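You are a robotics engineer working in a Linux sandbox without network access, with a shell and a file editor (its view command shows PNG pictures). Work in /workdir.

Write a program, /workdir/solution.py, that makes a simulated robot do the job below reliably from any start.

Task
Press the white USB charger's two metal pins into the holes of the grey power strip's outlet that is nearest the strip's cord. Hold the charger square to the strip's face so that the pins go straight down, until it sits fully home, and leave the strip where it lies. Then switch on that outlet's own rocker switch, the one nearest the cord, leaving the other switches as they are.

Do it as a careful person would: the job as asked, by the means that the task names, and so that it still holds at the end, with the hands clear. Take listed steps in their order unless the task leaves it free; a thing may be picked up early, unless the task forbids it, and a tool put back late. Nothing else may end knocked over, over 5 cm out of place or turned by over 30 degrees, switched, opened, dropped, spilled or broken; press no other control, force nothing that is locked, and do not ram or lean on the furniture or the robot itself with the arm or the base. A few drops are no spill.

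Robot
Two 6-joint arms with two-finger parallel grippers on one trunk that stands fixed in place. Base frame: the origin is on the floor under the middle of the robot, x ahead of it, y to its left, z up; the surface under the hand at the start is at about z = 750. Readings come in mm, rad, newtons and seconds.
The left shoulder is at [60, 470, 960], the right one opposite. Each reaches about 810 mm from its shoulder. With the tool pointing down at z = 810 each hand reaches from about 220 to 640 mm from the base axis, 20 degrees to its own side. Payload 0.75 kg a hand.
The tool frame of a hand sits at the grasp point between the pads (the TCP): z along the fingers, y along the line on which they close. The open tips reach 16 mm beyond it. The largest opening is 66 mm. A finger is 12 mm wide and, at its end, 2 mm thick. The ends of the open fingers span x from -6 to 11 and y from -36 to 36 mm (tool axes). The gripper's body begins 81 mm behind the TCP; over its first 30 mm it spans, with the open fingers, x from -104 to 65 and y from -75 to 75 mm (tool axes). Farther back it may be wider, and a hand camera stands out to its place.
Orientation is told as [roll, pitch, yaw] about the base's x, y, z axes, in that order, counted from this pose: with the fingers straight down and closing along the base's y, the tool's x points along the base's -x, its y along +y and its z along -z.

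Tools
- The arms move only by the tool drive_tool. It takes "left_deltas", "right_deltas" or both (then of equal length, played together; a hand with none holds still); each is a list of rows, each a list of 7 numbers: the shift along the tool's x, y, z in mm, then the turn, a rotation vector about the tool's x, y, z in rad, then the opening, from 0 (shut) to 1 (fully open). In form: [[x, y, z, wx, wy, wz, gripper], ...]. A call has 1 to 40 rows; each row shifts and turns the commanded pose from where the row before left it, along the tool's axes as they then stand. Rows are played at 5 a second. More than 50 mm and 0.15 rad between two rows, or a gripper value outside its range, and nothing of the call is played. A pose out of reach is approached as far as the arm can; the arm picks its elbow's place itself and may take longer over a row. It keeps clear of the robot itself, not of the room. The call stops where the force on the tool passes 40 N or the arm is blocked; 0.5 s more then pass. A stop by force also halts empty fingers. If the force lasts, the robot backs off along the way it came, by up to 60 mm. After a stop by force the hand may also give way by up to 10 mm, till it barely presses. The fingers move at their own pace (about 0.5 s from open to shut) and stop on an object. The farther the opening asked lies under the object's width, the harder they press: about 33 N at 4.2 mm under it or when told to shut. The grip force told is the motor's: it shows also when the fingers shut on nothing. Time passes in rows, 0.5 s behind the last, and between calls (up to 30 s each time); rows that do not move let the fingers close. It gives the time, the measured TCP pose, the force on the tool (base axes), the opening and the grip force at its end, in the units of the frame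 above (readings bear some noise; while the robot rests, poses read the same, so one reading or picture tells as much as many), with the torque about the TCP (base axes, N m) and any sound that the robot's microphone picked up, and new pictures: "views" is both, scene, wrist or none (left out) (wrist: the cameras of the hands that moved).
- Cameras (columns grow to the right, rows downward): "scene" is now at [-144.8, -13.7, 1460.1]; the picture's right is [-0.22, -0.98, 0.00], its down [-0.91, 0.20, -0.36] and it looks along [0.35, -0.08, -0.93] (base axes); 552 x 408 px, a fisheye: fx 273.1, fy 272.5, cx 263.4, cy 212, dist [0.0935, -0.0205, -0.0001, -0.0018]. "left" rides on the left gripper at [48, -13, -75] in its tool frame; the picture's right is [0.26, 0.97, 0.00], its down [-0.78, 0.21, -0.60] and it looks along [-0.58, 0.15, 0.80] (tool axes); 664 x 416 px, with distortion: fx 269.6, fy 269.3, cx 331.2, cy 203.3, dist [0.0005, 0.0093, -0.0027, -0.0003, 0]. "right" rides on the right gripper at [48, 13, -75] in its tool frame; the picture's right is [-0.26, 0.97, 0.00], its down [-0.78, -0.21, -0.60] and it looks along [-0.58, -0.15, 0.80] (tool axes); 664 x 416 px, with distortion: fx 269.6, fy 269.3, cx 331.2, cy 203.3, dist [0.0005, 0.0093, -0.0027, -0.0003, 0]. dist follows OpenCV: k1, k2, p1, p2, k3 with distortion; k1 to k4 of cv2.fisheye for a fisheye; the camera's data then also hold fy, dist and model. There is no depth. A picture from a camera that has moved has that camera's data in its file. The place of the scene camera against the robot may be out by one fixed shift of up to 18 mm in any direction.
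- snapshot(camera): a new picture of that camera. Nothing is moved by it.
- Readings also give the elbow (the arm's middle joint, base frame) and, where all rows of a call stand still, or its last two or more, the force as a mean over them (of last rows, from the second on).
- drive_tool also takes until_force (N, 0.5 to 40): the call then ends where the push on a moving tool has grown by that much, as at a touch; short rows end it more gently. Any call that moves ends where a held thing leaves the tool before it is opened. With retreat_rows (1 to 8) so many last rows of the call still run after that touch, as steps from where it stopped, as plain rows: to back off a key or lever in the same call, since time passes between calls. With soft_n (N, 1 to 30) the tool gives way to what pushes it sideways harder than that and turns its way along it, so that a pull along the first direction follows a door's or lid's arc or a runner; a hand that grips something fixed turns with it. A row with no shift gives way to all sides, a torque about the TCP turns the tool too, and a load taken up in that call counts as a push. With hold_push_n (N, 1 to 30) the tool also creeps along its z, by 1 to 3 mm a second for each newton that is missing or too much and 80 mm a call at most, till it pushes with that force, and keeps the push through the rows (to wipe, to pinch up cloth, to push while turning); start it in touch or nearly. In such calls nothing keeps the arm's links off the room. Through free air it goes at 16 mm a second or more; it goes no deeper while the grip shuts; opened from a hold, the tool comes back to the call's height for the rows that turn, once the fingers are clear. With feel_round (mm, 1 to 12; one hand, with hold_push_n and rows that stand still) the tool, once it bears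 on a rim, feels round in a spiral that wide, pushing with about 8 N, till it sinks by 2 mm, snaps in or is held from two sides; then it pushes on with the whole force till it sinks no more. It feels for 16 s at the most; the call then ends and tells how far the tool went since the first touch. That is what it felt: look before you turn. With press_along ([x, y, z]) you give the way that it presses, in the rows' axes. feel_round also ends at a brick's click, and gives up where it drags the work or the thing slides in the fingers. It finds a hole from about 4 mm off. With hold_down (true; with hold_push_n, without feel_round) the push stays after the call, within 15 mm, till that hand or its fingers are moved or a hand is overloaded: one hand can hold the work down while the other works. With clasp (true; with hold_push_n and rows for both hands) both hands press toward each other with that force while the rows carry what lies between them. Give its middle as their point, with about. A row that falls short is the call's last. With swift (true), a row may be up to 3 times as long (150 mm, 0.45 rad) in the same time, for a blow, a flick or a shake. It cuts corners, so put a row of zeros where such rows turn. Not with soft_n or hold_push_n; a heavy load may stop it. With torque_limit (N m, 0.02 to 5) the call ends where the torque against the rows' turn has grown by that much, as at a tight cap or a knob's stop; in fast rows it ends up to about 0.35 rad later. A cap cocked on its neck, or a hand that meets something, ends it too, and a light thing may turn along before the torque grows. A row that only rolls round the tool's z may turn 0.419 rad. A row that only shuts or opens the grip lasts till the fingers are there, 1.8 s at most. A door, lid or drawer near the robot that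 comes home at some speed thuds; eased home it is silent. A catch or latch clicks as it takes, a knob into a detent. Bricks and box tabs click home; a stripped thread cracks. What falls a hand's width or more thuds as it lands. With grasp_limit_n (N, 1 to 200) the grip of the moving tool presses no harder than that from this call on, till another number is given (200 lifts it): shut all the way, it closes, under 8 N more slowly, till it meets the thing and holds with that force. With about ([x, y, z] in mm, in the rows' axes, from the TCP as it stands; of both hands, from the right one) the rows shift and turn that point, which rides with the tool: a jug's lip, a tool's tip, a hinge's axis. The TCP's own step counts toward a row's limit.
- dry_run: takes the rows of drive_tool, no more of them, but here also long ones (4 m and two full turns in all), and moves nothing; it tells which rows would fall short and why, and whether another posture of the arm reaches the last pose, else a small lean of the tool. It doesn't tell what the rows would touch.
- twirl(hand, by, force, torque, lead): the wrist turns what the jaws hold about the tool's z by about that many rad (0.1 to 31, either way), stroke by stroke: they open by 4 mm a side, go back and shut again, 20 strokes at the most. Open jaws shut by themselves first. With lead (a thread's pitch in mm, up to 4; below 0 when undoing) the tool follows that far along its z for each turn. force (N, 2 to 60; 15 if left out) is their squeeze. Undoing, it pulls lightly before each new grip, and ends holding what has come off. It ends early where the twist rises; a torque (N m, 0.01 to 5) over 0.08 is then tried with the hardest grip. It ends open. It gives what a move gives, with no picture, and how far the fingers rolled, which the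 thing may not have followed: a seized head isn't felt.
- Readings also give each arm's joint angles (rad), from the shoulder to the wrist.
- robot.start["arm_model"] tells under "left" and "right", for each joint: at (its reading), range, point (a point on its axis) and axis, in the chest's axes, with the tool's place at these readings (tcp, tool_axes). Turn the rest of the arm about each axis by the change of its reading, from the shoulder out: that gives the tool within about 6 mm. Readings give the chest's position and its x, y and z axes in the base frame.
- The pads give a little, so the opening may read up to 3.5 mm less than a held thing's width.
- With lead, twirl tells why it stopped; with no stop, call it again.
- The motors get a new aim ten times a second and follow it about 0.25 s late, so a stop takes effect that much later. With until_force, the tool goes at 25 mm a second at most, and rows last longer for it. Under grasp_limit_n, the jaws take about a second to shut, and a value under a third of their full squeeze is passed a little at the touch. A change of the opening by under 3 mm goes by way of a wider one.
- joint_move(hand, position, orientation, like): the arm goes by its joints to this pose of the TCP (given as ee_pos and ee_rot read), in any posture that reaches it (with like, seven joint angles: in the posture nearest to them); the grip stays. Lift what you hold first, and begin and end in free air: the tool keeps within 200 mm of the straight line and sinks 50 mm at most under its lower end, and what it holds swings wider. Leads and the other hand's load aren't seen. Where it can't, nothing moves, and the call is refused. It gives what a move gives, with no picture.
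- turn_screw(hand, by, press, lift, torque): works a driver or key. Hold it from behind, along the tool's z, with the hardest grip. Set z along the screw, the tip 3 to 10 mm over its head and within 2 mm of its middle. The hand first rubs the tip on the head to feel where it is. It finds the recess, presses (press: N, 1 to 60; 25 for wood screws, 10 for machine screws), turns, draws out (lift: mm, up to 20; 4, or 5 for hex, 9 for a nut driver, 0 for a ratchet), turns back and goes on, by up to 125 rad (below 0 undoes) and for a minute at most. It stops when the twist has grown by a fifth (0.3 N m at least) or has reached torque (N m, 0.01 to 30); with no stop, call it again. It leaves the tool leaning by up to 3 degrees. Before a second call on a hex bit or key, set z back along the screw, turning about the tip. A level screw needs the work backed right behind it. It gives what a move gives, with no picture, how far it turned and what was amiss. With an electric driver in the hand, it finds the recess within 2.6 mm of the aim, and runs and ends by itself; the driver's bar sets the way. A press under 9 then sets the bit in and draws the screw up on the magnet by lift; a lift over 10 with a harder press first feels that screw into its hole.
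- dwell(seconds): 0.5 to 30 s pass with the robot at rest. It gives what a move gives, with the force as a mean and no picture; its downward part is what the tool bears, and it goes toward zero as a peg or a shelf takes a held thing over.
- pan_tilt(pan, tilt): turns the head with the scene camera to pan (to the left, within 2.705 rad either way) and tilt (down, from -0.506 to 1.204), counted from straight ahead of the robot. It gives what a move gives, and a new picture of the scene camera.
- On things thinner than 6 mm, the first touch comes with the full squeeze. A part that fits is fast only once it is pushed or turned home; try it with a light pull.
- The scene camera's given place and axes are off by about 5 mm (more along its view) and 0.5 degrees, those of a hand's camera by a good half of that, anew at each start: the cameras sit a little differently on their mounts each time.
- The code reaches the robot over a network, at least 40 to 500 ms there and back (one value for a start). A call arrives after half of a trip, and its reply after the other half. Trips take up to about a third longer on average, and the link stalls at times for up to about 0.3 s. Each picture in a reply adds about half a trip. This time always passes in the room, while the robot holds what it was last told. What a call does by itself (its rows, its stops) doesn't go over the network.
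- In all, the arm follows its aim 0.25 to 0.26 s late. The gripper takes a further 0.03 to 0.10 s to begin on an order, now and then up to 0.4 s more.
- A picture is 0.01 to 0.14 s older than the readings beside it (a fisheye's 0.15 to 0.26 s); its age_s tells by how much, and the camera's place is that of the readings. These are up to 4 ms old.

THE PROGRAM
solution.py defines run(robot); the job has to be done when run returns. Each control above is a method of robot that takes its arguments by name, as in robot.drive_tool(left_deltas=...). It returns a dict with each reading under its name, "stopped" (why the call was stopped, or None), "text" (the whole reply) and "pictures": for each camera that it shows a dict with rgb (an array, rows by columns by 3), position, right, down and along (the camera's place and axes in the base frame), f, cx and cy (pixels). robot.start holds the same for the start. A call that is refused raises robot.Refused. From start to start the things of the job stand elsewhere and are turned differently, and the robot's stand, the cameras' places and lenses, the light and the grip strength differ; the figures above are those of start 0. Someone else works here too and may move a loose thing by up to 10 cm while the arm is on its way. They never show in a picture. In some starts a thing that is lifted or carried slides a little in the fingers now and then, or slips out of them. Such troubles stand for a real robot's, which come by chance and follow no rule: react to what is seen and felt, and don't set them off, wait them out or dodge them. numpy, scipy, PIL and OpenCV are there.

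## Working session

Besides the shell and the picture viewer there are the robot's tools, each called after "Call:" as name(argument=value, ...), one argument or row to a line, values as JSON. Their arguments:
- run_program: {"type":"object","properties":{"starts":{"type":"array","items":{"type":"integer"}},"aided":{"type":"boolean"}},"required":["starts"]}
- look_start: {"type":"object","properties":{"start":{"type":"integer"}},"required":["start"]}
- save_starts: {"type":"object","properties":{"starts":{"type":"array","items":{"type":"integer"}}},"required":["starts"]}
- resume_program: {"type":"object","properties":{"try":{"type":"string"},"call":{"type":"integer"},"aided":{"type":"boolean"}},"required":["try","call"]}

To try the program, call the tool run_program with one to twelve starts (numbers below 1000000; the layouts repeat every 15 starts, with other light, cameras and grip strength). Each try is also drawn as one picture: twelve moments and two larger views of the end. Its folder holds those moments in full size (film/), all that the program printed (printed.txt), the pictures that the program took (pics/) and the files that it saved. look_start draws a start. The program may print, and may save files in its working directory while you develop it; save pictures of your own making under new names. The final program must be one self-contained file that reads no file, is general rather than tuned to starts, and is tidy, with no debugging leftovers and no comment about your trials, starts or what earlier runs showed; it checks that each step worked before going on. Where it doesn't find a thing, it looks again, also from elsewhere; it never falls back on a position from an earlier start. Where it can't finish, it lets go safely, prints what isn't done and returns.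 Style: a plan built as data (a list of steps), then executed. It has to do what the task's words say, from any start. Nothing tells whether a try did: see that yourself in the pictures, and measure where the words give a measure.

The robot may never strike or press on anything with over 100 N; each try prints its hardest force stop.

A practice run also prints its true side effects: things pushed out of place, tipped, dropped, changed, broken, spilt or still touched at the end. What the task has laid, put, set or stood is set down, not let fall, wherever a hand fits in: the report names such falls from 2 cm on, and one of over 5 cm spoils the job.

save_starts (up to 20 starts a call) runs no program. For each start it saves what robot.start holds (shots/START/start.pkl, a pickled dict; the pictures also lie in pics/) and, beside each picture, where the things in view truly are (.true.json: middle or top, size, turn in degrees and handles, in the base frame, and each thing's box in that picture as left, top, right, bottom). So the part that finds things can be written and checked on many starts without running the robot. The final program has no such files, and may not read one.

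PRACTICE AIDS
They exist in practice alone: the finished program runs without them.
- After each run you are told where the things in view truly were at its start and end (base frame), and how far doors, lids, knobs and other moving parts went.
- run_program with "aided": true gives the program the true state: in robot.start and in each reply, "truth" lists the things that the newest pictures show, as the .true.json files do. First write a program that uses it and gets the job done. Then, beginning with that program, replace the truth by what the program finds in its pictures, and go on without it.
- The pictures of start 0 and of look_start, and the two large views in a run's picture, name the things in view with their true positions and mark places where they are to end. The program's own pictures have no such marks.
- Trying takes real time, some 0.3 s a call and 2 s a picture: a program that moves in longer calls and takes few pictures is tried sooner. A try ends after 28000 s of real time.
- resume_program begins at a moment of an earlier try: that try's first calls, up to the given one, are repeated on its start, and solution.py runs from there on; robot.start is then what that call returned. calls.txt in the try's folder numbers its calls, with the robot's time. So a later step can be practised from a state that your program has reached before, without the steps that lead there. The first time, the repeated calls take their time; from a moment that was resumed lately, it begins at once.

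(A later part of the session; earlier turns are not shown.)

```bash
cd /workdir; cat src/c_room.py src/d_arm.py
```

```text
# ---------------------------------------------------------------- the table from above

def on_table(picture, level, cell=4):
    """A grid over the work area on that level, and its pixels."""
    (x0, y0), (x1, y1) = WORK_AREA
    x, y = np.meshgrid(np.arange(x0, x1, cell), np.arange(y0, y1, cell), indexing="ij")
    grid = np.stack([x, y, np.full(x.shape, level)], axis=-1).astype(float)
    return grid, picture.see(grid)


def patches(picture, mask, level):
    """Middle, width and length of each patch of a mask, laid out on that level."""
    grid, pixels = on_table(picture, level)
    laid = cv2.morphologyEx((sample(mask.astype(np.float32), pixels) > 0.5).astype(np.uint8),
                            cv2.MORPH_OPEN, disc(4))
    for blob in blobs(laid):
        points = grid[blob[:, 1], blob[:, 0]]
        yield (points.mean(axis=0), *np.sqrt(12 * abs(np.linalg.eigvalsh(np.cov(points[:, :2].T)))))


def spot_strip(scene, level):
    """Rough middle of the strip in the scene picture, or None."""
    warm, pink = cv2.blur(scene.warm, (3, 3)), cv2.blur(scene.pink, (3, 3))
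    mask = (warm - 2 * pink > 0.07) & (pink < -0.025) & (scene.light > scene.DARK)
    fits = [(abs(width - 75) + abs(length - 320) / 3, middle)
            for middle, width, length in patches(scene, mask, level) if width > 35 and length > 150]
    return min(fits, key=lambda fit: fit[0])[1] if fits else None


def spot_chargers(scene, level):
    """Rough places of the patches in the scene picture that may be the charger, likeliest first."""
    warm = scene.warm - cv2.medianBlur(
        np.clip(scene.warm * 500 + 128, 0, 255).astype(np.uint8), 41) / 500 + 128 / 500
    mask = (warm > 0.055) & (scene.light > scene.DARK)
    fits = []
    for middle, width, length in patches(scene, mask, level):
        pixels = scene.see(middle + box_corners(((-6, -6, 0), (6, 6, 0))))
        if 15 < width and length < 90 and np.median(sample(warm, pixels)) < 0.3:
            fits.append((abs(width - 42) + abs(length - 52) / 2, middle))
    return [middle for _, middle in sorted(fits, key=lambda fit: fit[0])]


class Room:
    """What the hands must keep clear of: table, platform, strip and the clutter on the table."""

    CELL = 4
    LAYERS = ((0, 4), (14, 40), (56, 145))  # what may reach the first height is given the second

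    def __init__(self):
        self.table, self.strip, self.charger, self.clutter = TABLE_Z, None, None, []

    def bare(self):
        """The same room without the charger."""
        room = copy(self)
        room.charger = None
        return room

    def map_clutter(self, scene, charger=None):
        """Takes whatever is not bare table, strip or charger in the scene picture for clutter."""
        warm, pink = cv2.blur(scene.warm, (3, 3)), cv2.blur(scene.pink, (3, 3))
        odd = (abs(warm - 2 * pink) > 0.075) | (abs(warm) > 0.13) | (scene.light < scene.DARK)
        known = [] if self.strip is None else [carry(self.strip, box_corners(STRIP_BOX))]
        known += [] if charger is None else [carry(charger, CHARGER_POINTS)]
        for points in known:
            odd &= cv2.dilate(scene.cover(scene.see(points)), disc(9)) == 0
        odd = cv2.morphologyEx(odd.astype(np.uint8), cv2.MORPH_OPEN, disc(2))
        bulky = cv2.morphologyEx(odd, cv2.MORPH_OPEN, disc(7))
        self.clutter = []
        for least, height in self.LAYERS:
            filled = True
            for z in np.linspace(0, least, 5):
                grid, pixels = on_table(scene, self.table + z, self.CELL)
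                filled &= sample((bulky if least else odd).astype(np.float32), pixels) > 0.5
            filled &= grid[..., 0] > PLATFORM_BOX[1][0] + 74
            if filled.any():
                self.clutter.append((height, distance_transform_edt(~filled) * self.CELL))

    def distance(self, points, with_table=True):
        """Distance of points from the nearest obstacle."""
        height = points[..., 2] - self.table
        nearest = box_distance(points, PLATFORM_BOX)
        if with_table:
            nearest = np.minimum(nearest, height)
        if self.strip is not None:
            local = carry(inv(self.strip), points)
            for box in (STRIP_BOX, ROCKERS_BOX, CORD_BOX):
                nearest = np.minimum(nearest, box_distance(local, box))
        if self.charger is not None:
            nearest = np.minimum(nearest, body_distance(carry(inv(self.charger), points)))
        for top, beside in self.clutter:
            cells = np.round((points[..., :2] - WORK_AREA[0]) / self.CELL).astype(int)
            inside = np.clip(cells, 0, np.array(beside.shape) - 1)
            sideways = beside[inside[..., 0], inside[..., 1]] + norm(cells - inside) * self.CELL
            nearest = np.minimum(nearest, np.hypot(sideways, np.maximum(height - top, 0)) - 3)
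        return nearest


# ---------------------------------------------------------------- the arms

def hand_points(gap):
    """Points on the hand's hull in the tool frame, for this opening (or for each of several)."""
    fingers = np.array([(x, side * depth, z, side / 2) for z, half_width, thickness in (
        (16, 6, 2), (4, 10, 6), (-10, 15, 10), (-20, 19, 13), (-30, 23, 16), (-52, 30, 22),
        (-80, 24, 22)) for side in (-1, 1) for x, depth in (
            (0, thickness), *product((-half_width, half_width), (0, thickness)))])
    rail = product((-22, 22), (-76, -40, 0, 40, 76), (-81, -104), [0])
    camera = product((42, 66), (-24, 24), (-74, -97), [0])
    motor = product((-105, -65), (-26, 26), (-102, -135), [0])
    wrist = product((-32, 32), (-28, 28), (-150, -220), [0])
    points = np.vstack([fingers, *rail, *camera, *motor, *wrist])
    return points[:, :3] + np.multiply.outer(gap, np.outer(points[:, 3], Y))


class Arm:
    """One arm: its kinematics, its calibration and its motion.

    Joint vectors are motor readings; the links truly stand at these plus `offsets`.
    """

    LOW = np.array([-3.054, -1.815, 0.38, -3.054, -1.832, -3.054])
    HIGH = np.array([3.054, 1.221, 3.106, 3.054, 2.199, 3.054])
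    UPPER_ARM, FOREARM, HAND = np.array([60, 0, 300.0]), 300.0, 199.8
    STRETCHED = 1.05  # with the elbow straighter than this, friction alone may trip the force stop
    STIFFNESS = np.array([130, 130, 130, 65, 65, 65]) * 1e3  # N mm / rad
    LEVER = np.array([500, 550, 400, 150, 200, 40.0])  # about how many mm a joint moves the work

    def __init__(self, robot, name):
        self.robot, self.name = robot, name
        self.sign = 1 if name == "right" else -1
        self.shoulder = np.add(robot.start["chest position"], (60, -470 * self.sign, 0))
        self.offsets, self.extra_lag = np.zeros(6), np.zeros((2, 6))
        self.tone, self.opening = None, 1.0
        self.note(robot.start)
        self.aim, self.lag = self.joints, self.usual_lag(self.joints)
        self.mount = inv(self.forward(self.joints)) @ camera_place(robot.start["pictures"][name])
        self.given_mount = self.mount

    # kinematics

    def elbow(self, joints):
        q = np.moveaxis(joints, -1, 0)
        return (shift(self.shoulder) @ spin(Z, self.sign * q[0]) @ spin(Y, q[1])
                @ shift(self.UPPER_ARM) @ spin(Y, q[2]))

    def forward(self, joints):
        q = np.moveaxis(joints, -1, 0)
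        return (self.elbow(joints) @ shift(self.FOREARM * Z) @ spin(Z, self.sign * q[3])
                @ spin(Y, q[4]) @ spin(Z, self.sign * q[5]) @ shift(self.HAND * Z))

    def inverse(self, tools):
        """Joints for each pose, with the wrist bent either way (second last axis)."""
        wrist = carry(tools, -self.HAND * Z) - self.shoulder
        upper, crook = norm(self.UPPER_ARM), np.arctan2(*self.UPPER_ARM[::2])
        cosine = (norm(wrist) ** 2 - upper ** 2 - self.FOREARM ** 2) / (2 * upper * self.FOREARM)
        bend = np.arccos(np.clip(cosine, -1, 1))
        waist = np.arctan2(wrist[..., 1], wrist[..., 0])
        lean = (np.arctan2(norm(wrist[..., :2]), wrist[..., 2])
                - np.arctan2(self.FOREARM * np.sin(bend), upper + self.FOREARM * np.cos(bend)))
        rest = spin(Y, -lean - bend) @ spin(Z, -waist) @ tools
        return np.stack([np.stack([
            self.sign * waist, lean - crook, bend + crook,
            self.sign * np.arctan2(way * rest[..., 1, 2], way * rest[..., 0, 2]),
            way * np.arccos(np.clip(rest[..., 2, 2], -1, 1)),
            self.sign * np.arctan2(way * rest[..., 2, 1], -way * rest[..., 2, 0])], axis=-1)
            for way in (1, -1)], axis=-2)

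    def postures(self, tools):
        return self.inverse(tools) - self.offsets

    def play_left(self, joints):
        """Angle by which the joints are from the nearest end of their range."""
        return np.minimum(joints - self.LOW, self.HIGH - joints).min(axis=-1)

    def tool_at(self, joints):
        return self.forward(joints + self.offsets)

    @property
    def tool(self):
        return self.tool_at(self.joints)

    def stretch(self, joints):
        """How far the wrist is out from the shoulder: 0 drawn in, about 1 at full reach."""
        wrist = carry(self.forward(joints), -self.HAND * Z) - self.shoulder
        return np.maximum(norm(wrist[..., :2]) / 300 - 1, 0)

    def usual_lag(self, joints):
        """By how much friction keeps each joint behind its command, turning down and turning up."""
        drawn_in = 1e-3 * np.array([(-2.5, -12, -10, -4, -4, -3), (2.5, 14, 7, 4, 6, 3)])
        loaded = np.outer((-0.036, -0.01), np.eye(6)[1]) + self.extra_lag
        return drawn_in + np.multiply.outer(self.stretch(joints), loaded)

    def strain(self, joints, point, force):
        """How far the commands must lead the joints to exert this force at a point of the tool."""
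        moved = carry(self.tool_at(joints + 1e-4 * np.eye(6)), point)
        return (moved - carry(self.tool_at(joints), point)) @ force / 1e-4 / self.STIFFNESS

    def clearance(self, room, joints, gap, with_table=True):
        """Room that hand and forearm have to spare, beyond a margin that grows from the TCP."""
        hull, tools = hand_points(gap), self.tool_at(joints)
        hand = room.distance(carry(tools, hull), with_table) - 1.5 - 0.07 * norm(hull)
        forearm = carry(self.elbow(joints + self.offsets), np.outer((100, 170, 240, 300), Z))
        return np.minimum(hand.min(axis=-1), room.distance(forearm).min(axis=-1) - 55)

    def effort(self, room, tools, gap, rise=0.0):
        """How cramped the arm is at each pose and this far above it (infinite: it can't be there).

        Also gives the joints for the upper pose.
        """
        low, high = self.postures(tools), self.postures(shift(rise * Z) @ tools)
        play = np.minimum(self.play_left(low), self.play_left(high)) - 0.04
        play = np.minimum(play, np.minimum(abs(low[..., 4]), abs(high[..., 4])) - 0.12)
        play = np.where(abs(low - high).max(axis=-1) < 0.7, play, -1)
        way = (np.minimum(play, 0.2) - 0.005 * abs(low[..., 3])).argmax(axis=-1)
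        index = (*np.indices(way.shape), way)
        low, high, play = low[index], high[index], play[index]
        effort, good, gap = np.full(play.shape, np.inf), play > 0, np.broadcast_to(gap, play.shape)
        good[good] = self.clearance(room, low[good], gap[good]) > 0
        straight = np.maximum(self.STRETCHED - low[good][:, 2], 0)
        effort[good] = (0.1 / (play[good] + 0.03) + (straight / 0.25) ** 2
                        + 6 / (self.clearance(room, low[good], gap[good], with_table=False) + 2))
        return effort, high

    # readings

    def note(self, reply):
        self.reply = reply
        rotation = Rotation.from_euler("xyz", reply[self.name + "_ee_rot"]).as_matrix()
        read = pose(rotation * (-1, 1, -1), reply[self.name + "_ee_pos"])
        coarse = np.delete(reply[self.name + "_joint angles"], 2)
        fine = min(self.inverse(read), key=lambda joints: norm(joints - coarse))
        self.joints = fine if abs(fine - coarse).max() < 0.03 else coarse
        self.gap = reply[self.name + "_finger_gap"]

    def look(self):
        self.note(self.robot.drive_tool(**{self.name + "_deltas": [[0] * 6 + [self.opening]]},
                                        views="wrist"))
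        picture = Picture(self.reply["pictures"][self.name], self.tool @ self.mount, self.tone)
        self.tone = picture.tone
        return picture

    # motion

    def drive(self, rows, **options):
        rows = [[*map(float, row), self.opening] for row in rows]
        self.note(self.robot.drive_tool(**{self.name + "_deltas": rows}, **options))
        return self.reply["stopped"]

    def rows_along(self, path):
        """Rows that command these joint vectors one after the other, split where too long."""
        steps = [self.aim]
        for joints in path:
            distance, angle = apart(self.forward(steps[-1]), self.forward(joints))
            count = int(max(distance / 42, angle / 0.135)) + 1
            steps += list(np.linspace(steps[-1], joints, count + 1)[1:])
        tools = self.forward(np.array(steps))
        return pack(inv(tools[:-1]) @ tools[1:])

    def follow(self, path):
        """Commands these joint vectors; tells False if friction has tripped the force stop."""
        rows = self.rows_along([*path, path[-1]])
        stopped = None
        while len(rows) and not stopped:
            stopped, rows = self.drive(rows[:40]), rows[40:]
        self.aim = path[-1]
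        distance, angle = apart(self.forward(self.aim), self.forward(self.joints))
        if stopped: dbg("STOPPED", stopped, self.joints, self.tool[:3, 3])  # DEV
        if stopped or distance > 70 or angle > 10 * DEG:
            self.aim = self.joints
            if not (stopped and "force" in stopped and self.joints[2] < self.STRETCHED):
                raise Trouble(f"the {self.name} arm fell short: {stopped or 'out of reach'}")
        return not stopped

    def set_gap(self, gap):
        self.opening = gap / FULL_GAP
        self.drive(np.zeros((3, 6)))

    def at_heights(self, path, heights):
        """The path with the shoulder turned so that the TCP keeps to these heights."""
        path = path.copy()
        for _ in range(4):
            places = self.tool_at(path)[:, :3, 3]
            reach = np.maximum(norm(places[:, :2] - self.shoulder[:2]), 150)
            path[:, 1] = np.minimum(path[:, 1] + (places[:, 2] - heights) / reach, self.HIGH[1])
        return path

    def way_to(self, room, goal, load):
        """The lowest clear way to these joints, as one joint vector for each row."""
        ends = np.array([self.joints, goal])
        levels = self.tool_at(ends)[:, 2, 3]
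        share = np.linspace(0, 1, 161)
        for rise in (None, 0, 25, 50, 80, 120, 170, 230):
            if rise is None:
                along, heights = share, np.interp(share, (0, 1), levels)
            else:
                along = np.interp(share, (0.2, 0.8), (0, 1))
                top = levels.max() + rise
                heights = np.interp(share, (0, 0.2, 0.8, 1), (levels[0], top, top, levels[1]))
            path = self.at_heights(ends[0] + np.outer(along, ends[1] - ends[0]), heights)
            tools = self.tool_at(path)
            spare = self.clearance(room, path, max(self.gap, self.opening * FULL_GAP))
            if load is not None:
                spare = np.minimum(spare, room.distance(carry(tools, load)).min(axis=1))
            distance, angle = apart(tools[:-1], tools[1:])
            swing = abs(np.diff(path, axis=0)).max(axis=1)
            time = np.cumsum([0, *np.maximum(distance / 28, np.maximum(angle, swing) / 0.11)])
            wanted = np.minimum(18, np.minimum(spare[0] + 3 * time,
                                               spare[-1] + 3 * (time[-1] - time)) - 3)
            if np.all(spare >= wanted):
                ticks = np.linspace(0, time[-1], int(time[-1] * 1.25) + 3)
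                dbg("     way", self.name, rise, "spare", spare.min(), "to", goal, quiet=True)  # DEV
                return np.column_stack([np.interp(ticks, time, joint) for joint in path.T])
        raise Trouble(f"no clear way for the {self.name} arm")

    def travel(self, room, goal, load=None):
        """Goes to these joints, keeping clear; `load` holds points of what is carried."""
        for _ in range(3):
            path = self.way_to(room, goal, load)
            way = np.clip(np.diff(path, axis=0) / 0.004, -1, 1)
            down, up = np.moveaxis(self.usual_lag(path[1:]), 1, 0)
            if self.follow(path[1:] + (up + down + way * (up - down)) / 2):
                miss = np.clip(path[-1] - self.joints, -0.015, 0.015)
                self.extra_lag += 0.5 * self.stretch(goal) * miss * (way[-1] == [[-1], [1]])
                self.lag = self.usual_lag(goal)
                dbg("     travel", self.name, self.tool[:3, 3] - self.tool_at(path[-1])[:3, 3], quiet=True)  # DEV
                return
        raise Trouble(f"the {self.name} arm is stopped again and again")

    def line(self, target, stride):
        """Joint vectors along the straight way to a pose, in the present posture."""
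        six = pack(inv(self.tool) @ target)
        count = int(max(norm(six[:3]) / stride, norm(six[3:]) / 0.05)) + 1
        path = [self.joints]
        for choices in self.postures(self.tool @ unpack(np.outer(np.arange(1, count + 1) / count, six))):
            path.append(min(choices, key=lambda joints: norm(joints - path[-1])))
        path = np.array(path)
        if self.play_left(path[-1]) < -0.02 or abs(np.diff(path, axis=0)).max() > 0.6:
            raise Trouble(f"the {self.name} arm can't reach there")
        return path[1:]

    def glide(self, target, within=1.0, tries=5, stride=6):
        """Goes straight to a pose; each joint's command leads by what its friction holds back."""
        for _ in range(tries):
            start, path = self.joints, self.line(target, stride)
            miss = path[-1] - start
            live = abs(miss) * self.LEVER > within / 3
            side, joints = (miss > 0).astype(int), np.arange(6)
            if not self.follow(np.where(live, path + self.lag[side, joints],
                                        start + self.lag.mean(axis=0))):
                continue
            usual = np.diff(self.usual_lag(start), axis=0)[0]
            stuck = (self.joints - start) / np.where(live, miss, 1) < 0.25
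            seen = self.aim - self.joints + stuck * np.sign(miss) * 0.03 * usual
            seen = np.clip(seen, -1.2 * usual - 0.02, 1.2 * usual + 0.02)
            span = np.clip((seen - self.lag[1 - side, joints]) * np.sign(miss),
                           0.5 * usual, 1.5 * usual)
            self.lag[side[live], joints[live]] = seen[live]
            self.lag[1 - side[live], joints[live]] = (seen - np.sign(miss) * span)[live]
            distance = norm((self.tool - target)[:3, 3] * (1, 1, 0.6))
            angle = apart(self.tool, target)[1]
            dbg("     glide", self.name, self.tool[:3, 3] - target[:3, 3], angle / DEG, "dq", 1e3 * (self.joints - path[-1]), "lag", 1e3 * (self.aim - self.joints), quiet=True)  # DEV
            if distance < within and angle < within * DEG:
                return

    def bear(self, target, point, force):
        """Goes straight toward a pose, set to bear down with this force at a point of the tool."""
        path = self.line(target, 1.5)
        way = np.clip((path[-1] - self.joints) * self.LEVER / 0.5, -1, 1)
        down, up = self.lag
        path = path + (up + down + way * (up - down)) / 2 + self.strain(self.joints, point, -force * Z)
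        self.follow([*path, path[-1], path[-1]])

    def press(self, target, point, most, force=0.0):
        """Presses a point of the tool down toward where the target pose has it.

        The force is raised wherever the point stalls, up to `most`.
        """
        for _ in range(20):
            height = (carry(self.tool, point) - carry(target, point))[2]
            self.bear(shift(max(height - 3, 0) * Z) @ target, point, force)
            left = (carry(self.tool, point) - carry(target, point))[2]
            dbg("     press", force, carry(self.tool, point) - carry(target, point), self.reply[self.name + "_force"], [l for l in self.reply["text"].split("\n") if "sound" in l or "click" in l], quiet=True)  # DEV
            if height - left < 0.8:
                if force >= most:
                    return
                force = min(force + (1.5 if force < 3 else 3), most)

    def ease(self):
        """Takes the force off, staying in place."""
        self.follow(np.linspace(self.aim, self.joints + self.lag.mean(axis=0), 4)[1:])

    def rise(self, height):
        self.glide(shift(height * Z) @ self.tool, within=6, tries=3)

    def views(self, room, points, elevations, distances):
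        """Joints from which the camera sees all these points beyond the fingertips."""
        around, up, away, roll = np.array(list(product(
            np.arange(0, 360, 20) * DEG, np.array(elevations) * DEG, distances,
            np.arange(-80, 81, 20) * DEG))).T
        sight = -np.column_stack([np.cos(around) * np.cos(up), np.sin(around) * np.cos(up),
                                  np.sin(up)])
        level = np.column_stack([np.sin(around), -np.cos(around), 0 * around])
        aimed = facing(self.mount[:3, :3] @ (0, -0.42, 1), Y)
        tools = (shift(points.mean(axis=0) - sight * away[:, None]) @ facing(sight, level)
                 @ spin(Z, roll) @ inv(aimed) @ shift(-self.mount[:3, 3]))
        seen = carry(inv(tools @ self.mount), points)
        framed = abs(seen[..., :2] / seen[..., 2:] - (0, -0.42)) < (0.9, 0.26)
        tools = tools[framed.all(axis=(1, 2))]
        effort, joints = self.effort(room, tools, FULL_GAP)
        good = (effort < np.inf) & (joints[:, 4] > 0)
        good[good] = self.clearance(room, joints[good], FULL_GAP) > 25
        easiest = np.argsort(effort[good])
        return joints[good][easiest[:max(np.sum(effort[good] < 1.2), 20)]]


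def calibrate(arms, records, strip):
    """Fits joint offsets and camera mounts to sightings of the strip; gives its pose and the misfit."""
    def unfold(values):
        for arm, own in zip(arms, values[4:].reshape(-1, 12)):
            arm.offsets, arm.mount = own[:6], arm.given_mount @ unpack(own[6:])
        return flat_pose(*values[:4])

    rough = np.diag([0.7] * 3 + [0.2 * DEG] * 3) ** 2
    weights = [np.linalg.cholesky(np.linalg.inv(seen.spread + rough)).T for _, _, seen in records]
    usual = np.tile([1.5 * DEG] * 3 + [3 * DEG] * 3 + [3, 3, 6] + [0.4 * DEG] * 3, len(arms))

    def misses(values):
        lying = unfold(values)
        views = [weight @ pack(inv(arm.tool_at(joints) @ arm.mount @ seen.pose) @ lying)
                 for (arm, joints, seen), weight in zip(records, weights)]
        return np.concatenate([*views, values[4:] / usual, [(values[2] - TABLE_Z - STRIP_HEIGHT) / 3]])

    start = np.concatenate([strip[:3, 3], [heading_of(strip)], np.zeros(12 * len(arms))])
    fit = least_squares(misses, start, x_scale="jac")
    return unfold(fit.x), norm(fit.fun[:6 * len(records)].reshape(-1, 6)).max()
```

```bash
cd /workdir; cat src/e_plan.py; cat dev/wrap.py; cat dev/sum.py; cat dev/t_vision.py
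```

```text
# ---------------------------------------------------------------- choosing grasps

Hold = namedtuple("Hold", "tool gap drawback")  # the tool's pose is told in the charger frame
Move = namedtuple("Move", "arm hold place")

LIFT = 50.0
HOVER = 25.0
SEAT_DRAWBACKS = np.array([0, 8.0])


def plug_holds():
    """Holds that lean so far that the hand can turn the pins down and its camera sees them."""
    return [Hold(shift(22 * Z) @ facing(-np.sin(lean * DEG) * Y - np.cos(lean * DEG) * Z, X),
                 2 * BODY_HALF[0] + spare, abs(lean - 49) / 15 + (26 - spare) / 10)
            for lean, spare in product((40, 45, 50, 55), (26, 14))]


def carry_holds(skews=((0, 0),), backs=(6,), spares=(26,)):
    """Holds across either pair of the body's sides; the skews turn them about the tool's x and z."""
    holds = []
    for closing, (lean, twist), back, spare in product((X, -X, Y, -Y), skews, backs, spares):
        skew = turn((lean * DEG, 0, twist * DEG))
        drawback = np.hypot(lean, twist) / 6 + (back - 6) / 6 + (26 - spare) / 10
        if spare > 20 or lean == twist == 0:
            square = facing(spin(closing, np.arange(0, 360, 15) * DEG)[:, :3, 2], closing)
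            holds += [Hold(tool, 2 * abs(closing) @ BODY_HALF + spare, drawback)
                      for tool in shift(BODY_MIDDLE) @ square @ skew @ shift(-back * Z)]
    return holds


PLUG_HOLDS = plug_holds()
PLAIN_HOLDS = carry_holds()
CARRY_HOLDS = carry_holds(list(product((0, -12, 12, -22, 22), (0, -15, 15))), (6, 12, 18), (26, 14))


def grasp_efforts(arm, room, chargers, holds):
    """The arm's effort with each hold (rows) on each resting charger (columns)."""
    tools, gaps, drawbacks = (np.array(column) for column in zip(*holds))
    rising = np.einsum("cj,hjk->hck", chargers[:, 2, :3], tools[:, :3, 1:3])
    pairs = np.argwhere((abs(rising[..., 0]) < 0.4) & (rising[..., 1] < -0.4))
    efforts = np.full((len(holds), len(chargers)), np.inf)
    for begin in range(0, len(pairs), 4000):
        h, c = pairs[begin:begin + 4000].T
        efforts[h, c] = arm.effort(room, chargers[c] @ tools[h], gaps[h], LIFT)[0] + drawbacks[h]
    return efforts


def seat_efforts(arm, room, tool):
    """The arm's effort at the outlet for each seat, with the charger held by a tool at that pose."""
    tools = room.strip @ SEATS @ tool
    return arm.effort(room, tools, 2 * BODY_HALF[0] + 20, PIN_LENGTH + HOVER)[0] + SEAT_DRAWBACKS


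def plug_efforts(arms, room, chargers):
    """Effort of bringing each charger (last axis) to the outlet, by arm and hold."""
    efforts = np.full((len(arms), len(PLUG_HOLDS), len(chargers)), np.inf)
    for arm, own in zip(arms, efforts):
        seats = np.array([[seat_efforts(arm, room, hold.tool).min()] for hold in PLUG_HOLDS])
        if seats.min() < np.inf:
            own[:] = grasp_efforts(arm, room, chargers, PLUG_HOLDS) + seats
    return efforts


def free_places(room, ups, step):
    """Poses in which the charger can be laid on bare table."""
    spots = np.array(list(product(range(270, 640, step), range(-210, 330, step), [room.table])))
    spots = spots[room.distance(spots, with_table=False) > 45]
    return np.concatenate([resting(up, (spots + middle_height(up) * Z)[:, None],
                                   np.arange(0, 360, 15) * DEG).reshape(-1, 4, 4) for up in ups])


def plan_move(arms, room, charger):
    """The next move: to the outlet (no place), or to a place from which that is easier."""
    direct = plug_efforts(arms, room, charger[None])[..., 0]
    arm, hold = np.unravel_index(direct.argmin(), direct.shape)
    best, least = Move(arms[arm], PLUG_HOLDS[hold], None), direct.min()
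    for ups, step, detours in ((UPS[:1], 30, 0), (UPS, 55, 3)):
        if least < (np.inf if detours else 6):
            return best
        places = free_places(room, ups, step)
        rest = plug_efforts(arms, room, places).min(axis=(0, 1)) + 2
        if detours:
            lays = np.vstack([grasp_efforts(arm, room, places, PLAIN_HOLDS) for arm in arms])
            for _ in range(detours):
                onward = (lays + rest).min(axis=1, keepdims=True)
                rest = np.minimum(rest, (lays + onward).min(axis=0) + 5)
        distance, angle = apart(charger, places)
        rest = rest + distance / 500 + angle / 10
        places, rest = places[rest < np.inf], rest[rest < np.inf]
        for arm in arms:
            picks = grasp_efforts(arm, room, charger[None], CARRY_HOLDS)[:, 0]
            for k in np.argsort(picks)[:20]:
                if picks[k] + rest.min(initial=np.inf) < least:
                    totals = picks[k] + grasp_efforts(arm, room, places, [CARRY_HOLDS[k]])[0] + rest
                    if totals.min() < least:
                        best, least = Move(arm, CARRY_HOLDS[k], places[totals.argmin()]), totals.min()
    if least == np.inf:
        raise Trouble("neither hand can get at the charger")
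    return best


def plan_poke(arms, room, target, normal, steepest):
    """Arm, tool pose and point of the shut fingertips with which to press on a spot of a face."""
    lean, around, roll = np.array(list(product(
        np.arange(0, steepest + 1, 10), range(0, 360, 15), range(0, 360, 30)))).T * DEG
    tools = spin(Z, around) @ spin(Y, lean) @ spin(Z, roll) @ facing(-Z, Y)
    corners = box_corners(((-6, -2, 16), (6, 2, 16)))
    weights = np.exp(-carry(tools, corners) @ normal)
    points = weights @ corners / weights.sum(axis=1, keepdims=True)
    tools = shift(target) @ tools @ shift(-points)
    efforts = np.array([arm.effort(room, shift(9 * Z) @ tools, 0.0, LIFT)[0] for arm in arms])
    efforts += (lean / (35 * DEG)) ** 2
    if body_distance(carry(inv(room.charger), target)) > 3:
        beside = body_distance(carry(inv(room.charger) @ tools, hand_points(0.0))).min(axis=1)
        efforts += np.where(beside > 4, 10 / np.maximum(beside - 2, 2), np.inf)
    arm, k = np.unravel_index(efforts.argmin(), efforts.shape)
    if efforts[arm, k] == np.inf:
        raise Trouble("neither hand can press there")
    dbg("poke", arms[arm].name, efforts[arm, k], "lean", lean[k] / DEG, (inv(room.strip) @ tools[k])[:3, [0, 2]].T.ravel(), points[k])  # DEV
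    return arms[arm], tools[k], points[k]




# ================================================================ practice-only wrapper
import pickle, base64, zlib, io, traceback, time as _time
np.set_printoptions(precision=2, suppress=True, linewidth=220)
_LOG, _TEXT, _SHOWN = [], [], [0]
_CALLS = [RESUME_CALL]


def dbg(*args, quiet=False, show=None):
    text = f"[{_CALLS[0]}] " + " ".join(f"{a:.2f}" if isinstance(a, (float, np.floating)) else str(a) for a in args)
    _TEXT.append(text)
    if not quiet and VERBOSE:
        print(text)
    if show is not None:
        picture, charger, strip = (*show, None)[:3]
        k = 2
        im = cv2.resize(np.clip(picture.rgb * 1.3, 0, 255).astype(np.uint8)[..., ::-1], None, fx=k, fy=k, interpolation=cv2.INTER_CUBIC)
        def dots(px, colour, r=1):
            for p in px:
                cv2.circle(im, tuple(int(v) for v in ((p + .5) * k - .5) * 8), r * 6, colour, -1, cv2.LINE_AA, 3)
        if charger is not None:
            dots(picture.project(carry(charger, outline(picture, charger, True)[0][::2])), (0, 255, 0))
        if strip is not None:
            dots(picture.project(carry(strip, HOLES)), (0, 0, 255), 2)
        cv2.imwrite(f"seen_{_CALLS[0]:03d}.jpg", im)


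class _Robot:
    def __init__(self, robot):
        self._robot, self.start, self.Refused = robot, robot.start, robot.Refused
        _LOG.append((RESUME_CALL, "start", {}, dict(robot.start)))

    def __getattr__(self, name):
        def call(**kw):
            _CALLS[0] += 1
            reply = getattr(self._robot, name)(**kw)
            _LOG.append((_CALLS[0], name, kw, dict(reply)))
            return reply
        return call


def _plain(x):
    if isinstance(x, Arm):
        return ("ARM", x.name)
    if isinstance(x, tuple) and hasattr(x, "_fields"):
        return ("NT", type(x).__name__, [_plain(v) for v in x])
    if isinstance(x, list):
    return x


def _unplain(x, job):
    if isinstance(x, tuple) and len(x) and isinstance(x[0], str):
        if x[0] == "ARM":
            return job.arms[x[1] == "right"]
        if x[0] == "NT":
            return globals()[x[1]](*[_unplain(v, job) for v in x[2]])
    if isinstance(x, list):
        return [_unplain(v, job) for v in x]
    return x


def checkpoint(job, name):
    state = dict(step=name, call=_CALLS[0], room=dict(vars(job.room)),
                 arms=[{k: v for k, v in vars(a).items() if k not in ("robot", "reply")} for a in job.arms],
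                 job={k: _plain(v) for k, v in vars(job).items() if k not in ("robot", "room", "arms")})
    pickle.dump(state, open(f"state_{_CALLS[0]:03d}.pkl", "wb"))
    dbg("==", name)
    if name == STOP_AT:
        experiment(job)
        return True


def resumed(job, robot, names):
    if not RESUME_STATE:
        return job, 0
    state = pickle.loads(zlib.decompress(base64.b64decode(RESUME_STATE)))
    vars(job.room).update(state["room"])
    for arm, own in zip(job.arms, state["arms"]):
        vars(arm).update(own)
    vars(job).update({k: _unplain(v, job) for k, v in state["job"].items()})
    if state["step"] not in names:
        experiment(job)
        return job, len(names)
    return job, names.index(state["step"])


_run = run


def run(robot):
    t = _time.process_time()
    try:
        if RESUME_STATE:
            robot.start.setdefault("pictures", {})
            for name in ("left", "right"):
                robot.start["pictures"].setdefault(name, dict(right=X, down=Y, along=Z, position=X))
        _run(_Robot(robot))
    except Exception:
        print(traceback.format_exc()[-1500:])
    finally:
        print("calls", _CALLS[0], "cpu", round(_time.process_time() - t))
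        open("debug.txt", "w").write("\n".join(_TEXT) + "\n")
        pickle.dump(_LOG, open("log.pkl", "wb"))
import sys,glob,re,pickle,numpy as np
for d in sorted(sum((glob.glob(f'/workdir/runs/{p}*') for p in sys.argv[1:]),[]),key=lambda d:(d.split('/')[-1][:3],int(d.split('start')[-1]))):
    try: L=open(d+'/debug.txt').read().split('\n')
    except Exception: print(d,'no debug');continue
    g=lambda pat:[l for l in L if re.search(pat,l)]
    f=lambda pat:[float(m[1]) for l in L for m in [re.search(pat,l)] if m]
    print(d.split('/')[-1],'misfit',f(r'misfit (\S+)'),'moves',[l.split()[2][0] for l in g(r'\] move ')],'near',min(f(r'near look (\S+)'),default=0),'grip',min(f(r'\] grip \S+ (\S+)'),default=0),'holes',min(f(r'\] outlet (\d+)'),default=0),'looks',len(g('tips')),'pokes',len(g(r'\] poke ')),'pre',f(r'before poke (\S+)'),'insp',[(m[1],m[2]) for l in L for m in [re.search(r'inspect \d+ \[.*?\] (\S+) \[.*?(\S+)\s*\]',l)] if m])
    for l in g('TROUBLE|STOPPED'): print('     ',l[:170])
    p=open(d+'/printed.txt').read()
    if 'Traceback' in p or 'Error' in p or 'Not done' in p: print(p[-600:])
import sys,pickle,time,json,glob
src=''.join(open(f).read() for f in sorted(glob.glob('/workdir/src/?_*.py')))
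exec(compile(src,'src','exec'))
open('/tmp/src.py','w').write(src)
np.set_printoptions(precision=2,suppress=True,linewidth=200)
def truth(s):
    T={}
    for c in ['scene','left','right']:
        for t in json.load(open(f'/workdir/shots/{s}/pics/000_{c}.true.json'))['things']: T.setdefault(t['name'],t)
    return T
def true_strip(T):
    h=(T['power strip']['yaw']-90)*DEG
    if 'fifth outlet switch' not in T: return flat_pose(*T['power strip']['centre'][:2],783,h)@shift((-79,18.5,0))
    return flat_pose(*T['fifth outlet switch']['centre'][:2],783,h)@shift((0,37,0))
class Fake:
    def __init__(s,start): s.start=start
def dbg(*a,**k): pass
def load(run,*more):
    """pictures of a run by call number, placed with the run's last calibration"""
    L=pickle.load(open(f'/workdir/runs/{run}/log.pkl','rb'))
    st=pickle.load(open(sorted(glob.glob(f'/workdir/runs/{run}/state_*.pkl'))[-1],'rb'))
    arms={n:Arm(Fake(L[0][3]),n) for n in ('left','right')}
    for a,o in zip(arms.values(),st['arms']): vars(a).update(o)
    for m in more: L+=pickle.load(open(f'/workdir/runs/{m}/log.pkl','rb'))[1:]
    P={}
    for n,name,kw,r in L[1:]:
        for h,a in arms.items():
            if h in r.get('pictures',{}) and h+'_deltas' in kw:
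                a.note(r);P[n]=(lambda d=r['pictures'][h],pl=a.tool@a.mount,t=a.tone:Picture(d,pl,t)),r,a
    return P,st,L
def overlay(picture,chargers,k=2,crop=None):
    im=cv2.resize(np.clip(picture.rgb*1.4,0,255).astype(np.uint8)[...,::-1],None,fx=k,fy=k,interpolation=cv2.INTER_CUBIC)
    for c,col in zip(chargers,[(0,255,0),(0,0,255),(255,100,0)]):
        for p in picture.project(carry(c,outline(picture,c,True)[0][::2])): cv2.circle(im,tuple(int(v) for v in ((p+.5)*k-.5)*8),6,col,-1,cv2.LINE_AA,3)
    if crop:
        x,y=(picture.project(carry(chargers[0],BODY_MIDDLE))*k).astype(int);im=np.pad(im,((crop,crop),(crop,crop),(0,0)))[y:y+2*crop,x:x+2*crop]
    return im
```

```bash
cd /workdir; cat src/f_job.py
```

```text
# ---------------------------------------------------------------- the job

SEARCH_PLACES = [np.array([x, y, TABLE_Z + 20.0]) for x in (420, 560, 290) for y in (0, -170, 170)]
HOME_WITHIN = 0.8


def spread_out(views, count, first):
    """So many of these joint vectors, as unlike each other as can be, in a short order."""
    chosen = [views[norm(views - first).argmin()]]
    while len(chosen) < count:
        unlike = norm((views[:, None] - chosen) * (3, 3, 3, 1, 2, 0.7)).min(axis=1)
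        chosen.append(views[unlike.argmax()])
    tour = [chosen.pop(0)]
    while chosen:
        tour.append(chosen.pop(norm(np.array(chosen) - tour[-1]).argmin()))
    return tour


def square_round(place, half):
    return place + box_corners(((-half, -half, 0), (half, half, 0)))


class Job:
    """The steps of the plan, and what they have found out so far."""

    def __init__(self, robot):
        self.robot, self.room = robot, Room()
        self.arms = [Arm(robot, name) for name in ("left", "right")]
        self.arms_out = list(self.arms)
        self.spotted = None  # where the scene camera showed the strip when it was found
        self.scene_error = np.zeros(3)
        self.charger = None  # pose in which it last rested
        self.move = self.seat = self.home = self.lamps = None
        self.grip = None  # pose of the held charger in the tool frame

    @property
    def face(self):
        return self.room.table + STRIP_HEIGHT

    def in_outlet(self, charger):
        tips = carry(inv(self.room.strip) @ charger, PIN_TIPS)
        return tips[:, 2].max() < -1 and norm(tips[:, :2].mean(axis=0)) < 4

    def plugged_in(self):
        return self.grip is None and self.in_outlet(self.charger)

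    # clearing the view

    def free_hand(self):
        """Leaves a held charger in the outlet if its pins are in, else lays it back."""
        arm = self.move.arm
        arm.ease()
        if self.holding() and not self.in_outlet(arm.tool @ self.grip):
            arm.rise(15)
            self.move = self.move._replace(hold=self.move.hold._replace(tool=inv(self.grip)))
            self.lay_down(self.charger)
        else:
            self.release()

    def park(self, but=None):
        if self.grip is not None:
            self.free_hand()
        for arm in self.arms_out:
            if arm is not but:
                rest = shift((300, -450 * arm.sign, 1035)) @ facing(-Z, Y)
                if arm.tool[2, 3] < self.face + 40:
                    arm.rise(LIFT)
                arm.travel(self.room, arm.postures(rest)[0])
                arm.follow([arm.joints])
        if but and but not in self.arms_out:
            but.drive(np.zeros((1, 6)))
            but.aim = but.joints
        self.arms_out = [but] if but else []

    # looking

    def scene(self):
        self.park()
        data = self.robot.pan_tilt(pan=0, tilt=1.0)["pictures"]["scene"]
        return Picture(data, shift(-self.scene_error) @ camera_place(data))

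    def pictures_of(self, points, elevations, distances, count, good=None):
        """Hand camera pictures of these points, from unlike places, by the nearer arm first.

        `good` tells which of several camera positions will do.
        """
        for arm in sorted(self.arms, key=lambda arm: norm(arm.shoulder - points.mean(axis=0))):
            views = arm.views(self.room, points, elevations, distances)
            if good:
                views = views[good(carry(arm.tool_at(views), arm.mount[:3, 3]))]
            if len(views):
                self.park(but=arm)
                arm.set_gap(FULL_GAP)
                for joints in spread_out(views, count, np.median(views, axis=0)):
                    arm.travel(self.room, joints)
                    yield arm.look()

    def find_strip(self):
        scene = self.scene()
        self.room.strip = None
        self.room.map_clutter(scene)
        self.spotted = spot_strip(scene, self.face - STRIP_HEIGHT / 2)
        for place in ([] if self.spotted is None else [self.spotted]) + SEARCH_PLACES:
            for picture in self.pictures_of(square_round(place, 40), (60, 75), (260, 300), 2):
                sighting = sight_strip(picture, self.face)
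                if sighting is not None and sighting.holes.sum() >= (12 if self.home is not None else 13):
                    strip = picture.place @ sighting.pose
                    self.room.strip = flat_pose(*strip[:2, 3], self.face, heading_of(strip))
                    return
        raise Trouble("the strip was not found")

    def calibrate_arms(self):
        records = []
        for arm in self.arms_out + [arm for arm in self.arms if arm not in self.arms_out]:
            views = arm.views(self.room, carry(self.room.strip, HOLES), (40, 55, 70), (180, 225, 280))
            if len(views):
                self.park(but=arm)
                arm.set_gap(FULL_GAP)
                for joints in spread_out(views, 6, arm.joints):
                    arm.travel(self.room, joints)
                    sighting = sight_strip(arm.look(), self.face, self.room.strip)
                    if sighting is not None and sighting.holes.sum() >= 11:
                        records.append((arm, arm.joints, sighting))
        if len(records) < 5:
            raise Trouble("the strip was seen too seldom")
        strip, misfit = calibrate(self.arms, records, self.room.strip)
        dbg("calibrated", len(records), "misfit", misfit, "strip", strip[:3, 3], heading_of(strip) / DEG)  # DEV
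        for arm in self.arms: dbg(arm.name, arm.offsets / DEG, pack(inv(arm.given_mount) @ arm.mount) / (1, 1, 1, DEG, DEG, DEG), quiet=True)  # DEV
        if misfit > 6:
            for arm in self.arms:
                arm.offsets, arm.mount = np.zeros(6), arm.given_mount
            raise Trouble("the views of the strip do not agree")
        self.room.strip, self.room.table = strip, strip[2, 3] - STRIP_HEIGHT
        middle = carry(strip, np.mean(STRIP_BOX, axis=0))
        if self.spotted is not None and norm(self.spotted - middle) < 35:
            self.scene_error += (self.spotted - middle) * (1, 1, 0)
            self.spotted = middle
        dbg("scene error", self.scene_error, quiet=True)  # DEV

    def find_charger(self):
        scene = self.scene()
        spotted = spot_strip(scene, self.face - STRIP_HEIGHT / 2)
        if spotted is not None and self.spotted is not None and norm(spotted - self.spotted) > 15:
            raise Trouble("the strip has been moved")
        self.room.map_clutter(scene)
        outlet = [] if self.home is None else [carry(self.room.strip, BODY_MIDDLE)]
        for place in spot_chargers(scene, self.room.table + 19)[:3] + outlet + SEARCH_PLACES:
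            for picture in self.pictures_of(square_round(place, 22), (65, 78), (170, 210), 2):
                self.charger = sight_charger(picture, place, (self.room.table, self.face))
                if outlet and norm(place - outlet[0]) < 60:
                    match = sight_plugged(picture, inv(picture.place) @ self.room.strip)
                    dbg("plugged?", match.body, show=(picture, match.pose))  # DEV
                    if match.body > 0.75:
                        self.charger = picture.place @ match.pose
                if self.charger is not None:
                    dbg("charger", carry(self.charger, BODY_MIDDLE), "up", self.charger[2, :3], "pins", -self.charger[:3, 2], "scene", place)  # DEV
                    self.room.charger = self.charger
                    self.room.map_clutter(scene, self.charger)
                    return
        raise Trouble("the charger was not found")

    # carrying

    def follow_charger(self, arm):
        """Checks from near by that the charger still lies there, and refines its pose."""
        picture, up = arm.look(), self.charger[2, :3]
        match = refit_charger(picture, inv(picture.place) @ self.charger, up, resting_slack(up, 0.02, 2.0))
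        seen = picture.place @ match.pose
        dbg("near look", match.body, match.pins, pack(inv(self.charger) @ seen) / (1, 1, 1, DEG, DEG, DEG), show=(picture, match.pose))  # DEV
        distance, angle = apart(self.charger @ shift(BODY_MIDDLE), seen @ shift(BODY_MIDDLE))
        if match.body < 0.6 or distance > 12 or angle > 12 * DEG:
            raise Trouble("the charger no longer lies where it was")
        self.charger = seen

    def holding(self):
        return self.move.arm.opening == 0 and self.move.arm.gap > 2 * BODY_HALF[0] - 7

    def check_grip(self):
        """Finds how the charger sits in the fingers now; gives the picture."""
        arm = self.move.arm
        picture = arm.look()
        if not self.holding():
            raise Trouble("the charger is not between the fingers")
        closing = np.round(self.move.hold.tool[:3, 1])
        match = refit_charger(picture, inv(arm.mount) @ self.grip, closing, (6, 6, 6, 0.2, 0.1, 0.1), True)
        dbg("grip", arm.gap, match.body, match.pins, pack(self.move.hold.tool @ arm.mount @ match.pose) / (1, 1, 1, DEG, DEG, DEG), show=(picture, match.pose))  # DEV
        if match.body < 0.5:
            raise Trouble("the charger can't be made out in the fingers")
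        self.grip = arm.mount @ match.pose
        return picture

    def take(self):
        arm, hold, _ = self.move
        self.park(but=arm)
        arm.set_gap(hold.gap)
        self.room.charger = self.charger
        arm.travel(self.room, arm.effort(self.room.bare(), (self.charger @ hold.tool)[None], hold.gap, LIFT)[1][0])
        for height in (LIFT, 20):
            arm.glide(shift(height * Z) @ self.charger @ hold.tool, within=2)
            self.follow_charger(arm)
        arm.glide(self.charger @ hold.tool, within=1.5)
        self.grip, self.room.charger = inv(arm.tool) @ self.charger, None
        arm.set_gap(0)
        arm.rise(25)
        self.check_grip()

    def bring_over(self, charger, rise):
        """Carries the charger to so far above this pose."""
        arm = self.move.arm
        _, joints = arm.effort(self.room, (charger @ inv(self.grip))[None], arm.gap, rise)
        arm.travel(self.room, joints[0], carry(self.grip, CHARGER_POINTS[::10]))

    def release(self):
        arm, hold, _ = self.move
        if self.holding():
            self.charger = self.room.charger = arm.tool @ self.grip
        self.grip = None
        arm.set_gap(hold.gap)
        arm.rise(LIFT)

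    def lay_down(self, place):
        arm = self.move.arm
        self.bring_over(place, 30)
        self.check_grip()
        tool = place @ self.move.hold.tool
        drop = (carry(tool @ self.grip, CHARGER_POINTS)[:, 2].min()
                - carry(place, CHARGER_POINTS)[:, 2].min())
        arm.glide(shift((8 - drop) * Z) @ tool, within=3)
        arm.glide(shift((-0.5 - drop) * Z) @ tool, within=2, tries=3)
        self.release()

    def lay_handy(self):
        for _ in range(5):
            self.move = plan_move(self.arms, self.room.bare(), self.charger)
            dbg("move", self.move.arm.name, (self.charger @ self.move.hold.tool)[:3, 2], self.move.hold.gap, self.move.hold.drawback, None if self.move.place is None else (carry(self.move.place, BODY_MIDDLE), -self.move.place[:3, 2]))  # DEV
            if self.move.place is None:
                return
            self.take()
            self.lay_down(self.move.place)
            self.find_charger()
        raise Trouble("the charger does not come to lie handy")

    # plugging in

    def bring_to_outlet(self):
        efforts = seat_efforts(self.move.arm, self.room, inv(self.grip))
        dbg("seats", efforts)  # DEV
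        if efforts.min() == np.inf:
            raise Trouble("the charger sits too badly in the fingers")
        self.seat = SEATS[efforts.argmin()]
        self.bring_over(self.room.strip @ self.seat, PIN_LENGTH + HOVER)

    def sight_outlet(self, anew=False):
        """Looks at pins and holes; gives how far each pin's tip is from the mouth of its hole."""
        picture = self.check_grip()
        sighting = track_strip(picture, self.room.strip)
        if sighting is None:
            raise Trouble("the strip is not seen where it was")
        if anew:
            other = sight_strip(picture, self.face)
            if not sighting.holes[:3].any() or other and other.holes.sum() > sighting.holes.sum() + 1:
                raise Trouble("the outlet is not seen where it was")
        strip = picture.place @ sighting.pose
        dbg("outlet", sighting.holes.sum(), pack(inv(self.room.strip) @ strip) / (1, 1, 1, DEG, DEG, DEG), show=(picture, inv(self.move.arm.mount) @ self.grip, sighting.pose))  # DEV
        self.room.strip = flat_pose(*strip[:2, 3], self.face, heading_of(strip))
        self.home = strip @ self.seat
        off = inv(self.home) @ self.move.arm.tool @ self.grip
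        dbg("   tips", carry(off, -PIN_LENGTH * Z), pack(off)[3:] / DEG)  # DEV
        return carry(off, PIN_TIPS) - PIN_TIPS * (1, 1, 0)

    def tool_for(self, height):
        """The tool's pose that holds the charger square and this far above its home."""
        return self.home @ shift(height * Z) @ inv(self.grip)

    def steer_pins(self):
        arm = self.move.arm
        if self.sight_outlet()[:, 2].min() < 5:
            arm.rise(12)
        arm.glide(self.tool_for(PIN_LENGTH + 11), within=1.5)
        self.sight_outlet(anew=True)
        for allowed in (0.9, 1.3, 1.8, 2.5):
            for height in (7, 5):
                if carry(inv(self.home) @ arm.tool @ self.grip, PIN_TIPS)[:, 2].min() > height + 1:
                    arm.glide(self.tool_for(PIN_LENGTH + height), within=0.7, tries=1)
            arm.glide(self.tool_for(PIN_LENGTH + 3), within=0.7)
            tips = self.sight_outlet()
            if norm(tips[:, :2]).max() < allowed and tips[:, 2].max() < 6:
                return
        raise Trouble("the pins do not come to stand over the holes")

    def set_pins(self):
        arm = self.move.arm
        arm.press(self.tool_for(-1), self.grip[:3, 3], 6)
        if self.sight_outlet()[:, 2].max() > -2:
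            arm.ease()
            raise Trouble("the pins did not find the holes")

    def press_in(self):
        arm = self.move.arm
        arm.press(self.tool_for(-1), self.grip[:3, 3], 14, force=6)
        self.sight_outlet()
        arm.ease()
        if not self.in_outlet(arm.tool @ self.grip):
            raise Trouble("the pins are not in the outlet")
        self.release()

    # pressing with the fingertips

    def inspect(self):
        """Looks from the rockers' side; notes the lamps and gives the charger's height over home."""
        strip = self.room.strip
        points = carry(strip, np.vstack([HOLES, LAMPS, box_corners(((-16, -26, 40), (16, 26, 40)))]))
        for picture in self.pictures_of(points, (35, 45, 55), (170, 200, 240, 280), 2,
                                        lambda eyes: carry(inv(strip), eyes)[:, 1] < -70):
            sighting = track_strip(picture, strip)
            if sighting is not None and sighting.holes.sum() >= 10:
                match = sight_plugged(picture, sighting.pose)
                self.lamps = lamps_lit(picture, picture.place @ sighting.pose)
                seen = picture.place @ sighting.pose
                dbg("inspect", sighting.holes.sum(), pack(inv(strip) @ seen) / (1, 1, 1, DEG, DEG, DEG), match.body, (inv(sighting.pose) @ match.pose)[:3, 3], self.lamps, show=(picture, match.pose, sighting.pose))  # DEV
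                if match.body > 0.6 and self.lamps[0] is not None:
                    self.room.strip = flat_pose(*seen[:2, 3], self.face, heading_of(seen))
                    sitting = inv(sighting.pose) @ match.pose
                    self.charger = self.room.charger = self.room.strip @ sitting
                    return sitting[2, 3]
        raise Trouble("the charger is not seen in the outlet")

    def poke(self, spot, normal, force, steepest):
        """Presses with the shut fingertips on a spot of a face, both told in the strip frame."""
        strip = self.room.strip
        arm, tool, point = plan_poke(self.arms, self.room, carry(strip, spot), strip[:3, :3] @ normal,
                                     steepest)
        self.park(but=arm)
        arm.set_gap(0)
        arm.travel(self.room, arm.effort(self.room, (shift(9 * Z) @ tool)[None], 0.0, LIFT)[1][0])
        arm.glide(shift(25 * Z) @ tool, within=2)
        picture = arm.look()
        match = refit_charger(picture, inv(picture.place) @ self.charger, Z, (3, 3, 0.5, 0.01, 0.01, 0.02), with_pins=False)
        moved = (picture.place @ match.pose - self.charger)[:3, 3] * (1, 1, 0)
        dbg("before poke", match.body, moved, show=(picture, match.pose, inv(picture.place) @ strip))  # DEV
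        if match.body < 0.5 or norm(moved) > 5:
            raise Trouble("the strip is no longer where it was")
        tool = shift(moved) @ tool
        arm.glide(shift(7 * Z) @ tool, within=1)
        arm.press(shift(-1 * Z) @ tool, point, force)
        dbg("poked", carry(inv(strip) @ arm.tool, point), show=(arm.look(), None))  # DEV
        arm.ease()
        arm.rise(LIFT)

    def seat_fully(self):
        for force in (18, 22, None):
            if self.inspect() < HOME_WITHIN:
                return
            if force:
                back = carry(inv(self.room.strip) @ self.charger, (0, -3, 2 * BODY_HALF[2]))
                self.poke(back * (1, 1, 0) + 2 * BODY_HALF[2] * Z, Z, force, 30)
        raise Trouble("the charger does not go fully home")

    def switch_on(self):
        for force in (6, 10, 15):
            if not self.lamps[0]:
                self.poke(ROCKER_END, spin(Y, ROCKER_TILT)[:3, 2], force, 50)
                self.inspect()
        if not self.lamps[0]:
            raise Trouble("the outlet's lamp stays dark")


# ---------------------------------------------------------------- the plan

Step = namedtuple("Step", "name action back_to needless", defaults=[None])

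PLAN = [
    Step("find the strip", Job.find_strip, "find the strip"),
    Step("calibrate the arms", Job.calibrate_arms, "find the strip"),
    Step("find the charger", Job.find_charger, "find the strip"),
    Step("lay the charger handy", Job.lay_handy, "find the charger", Job.plugged_in),
    Step("take the charger", Job.take, "find the charger", Job.plugged_in),
    Step("bring it to the outlet", Job.bring_to_outlet, "find the charger", Job.plugged_in),
    Step("steer the pins over the holes", Job.steer_pins, "find the charger", Job.plugged_in),
    Step("set the pins into the holes", Job.set_pins, "steer the pins over the holes", Job.plugged_in),
    Step("press the charger in", Job.press_in, "find the charger", Job.plugged_in),
    Step("see that it sits fully home", Job.seat_fully, "find the charger"),
    Step("switch the outlet on", Job.switch_on, "find the charger"),
    Step("withdraw the hands", Job.park, "withdraw the hands"),
]
MOST_TROUBLES = 12


def run(robot):
    job = Job(robot)
    names, at, troubles = [step.name for step in PLAN], 0, 0
    job, at = resumed(job, robot, names)  # DEV
    while at < len(PLAN) and troubles < MOST_TROUBLES:
        step = PLAN[at]
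        if checkpoint(job, step.name): return  # DEV
        try:
            if not (step.needless and step.needless(job)):
                step.action(job)
            at += 1
        except (Trouble, robot.Refused) as trouble:
            print(f"{step.name}: {trouble}")
            dbg("TROUBLE", trouble, quiet=True)  # DEV
            at, troubles = names.index(step.back_to), troubles + 1
    if at < len(PLAN):
        job.park()
        print("Not done:", "; ".join(names[at:]))
```

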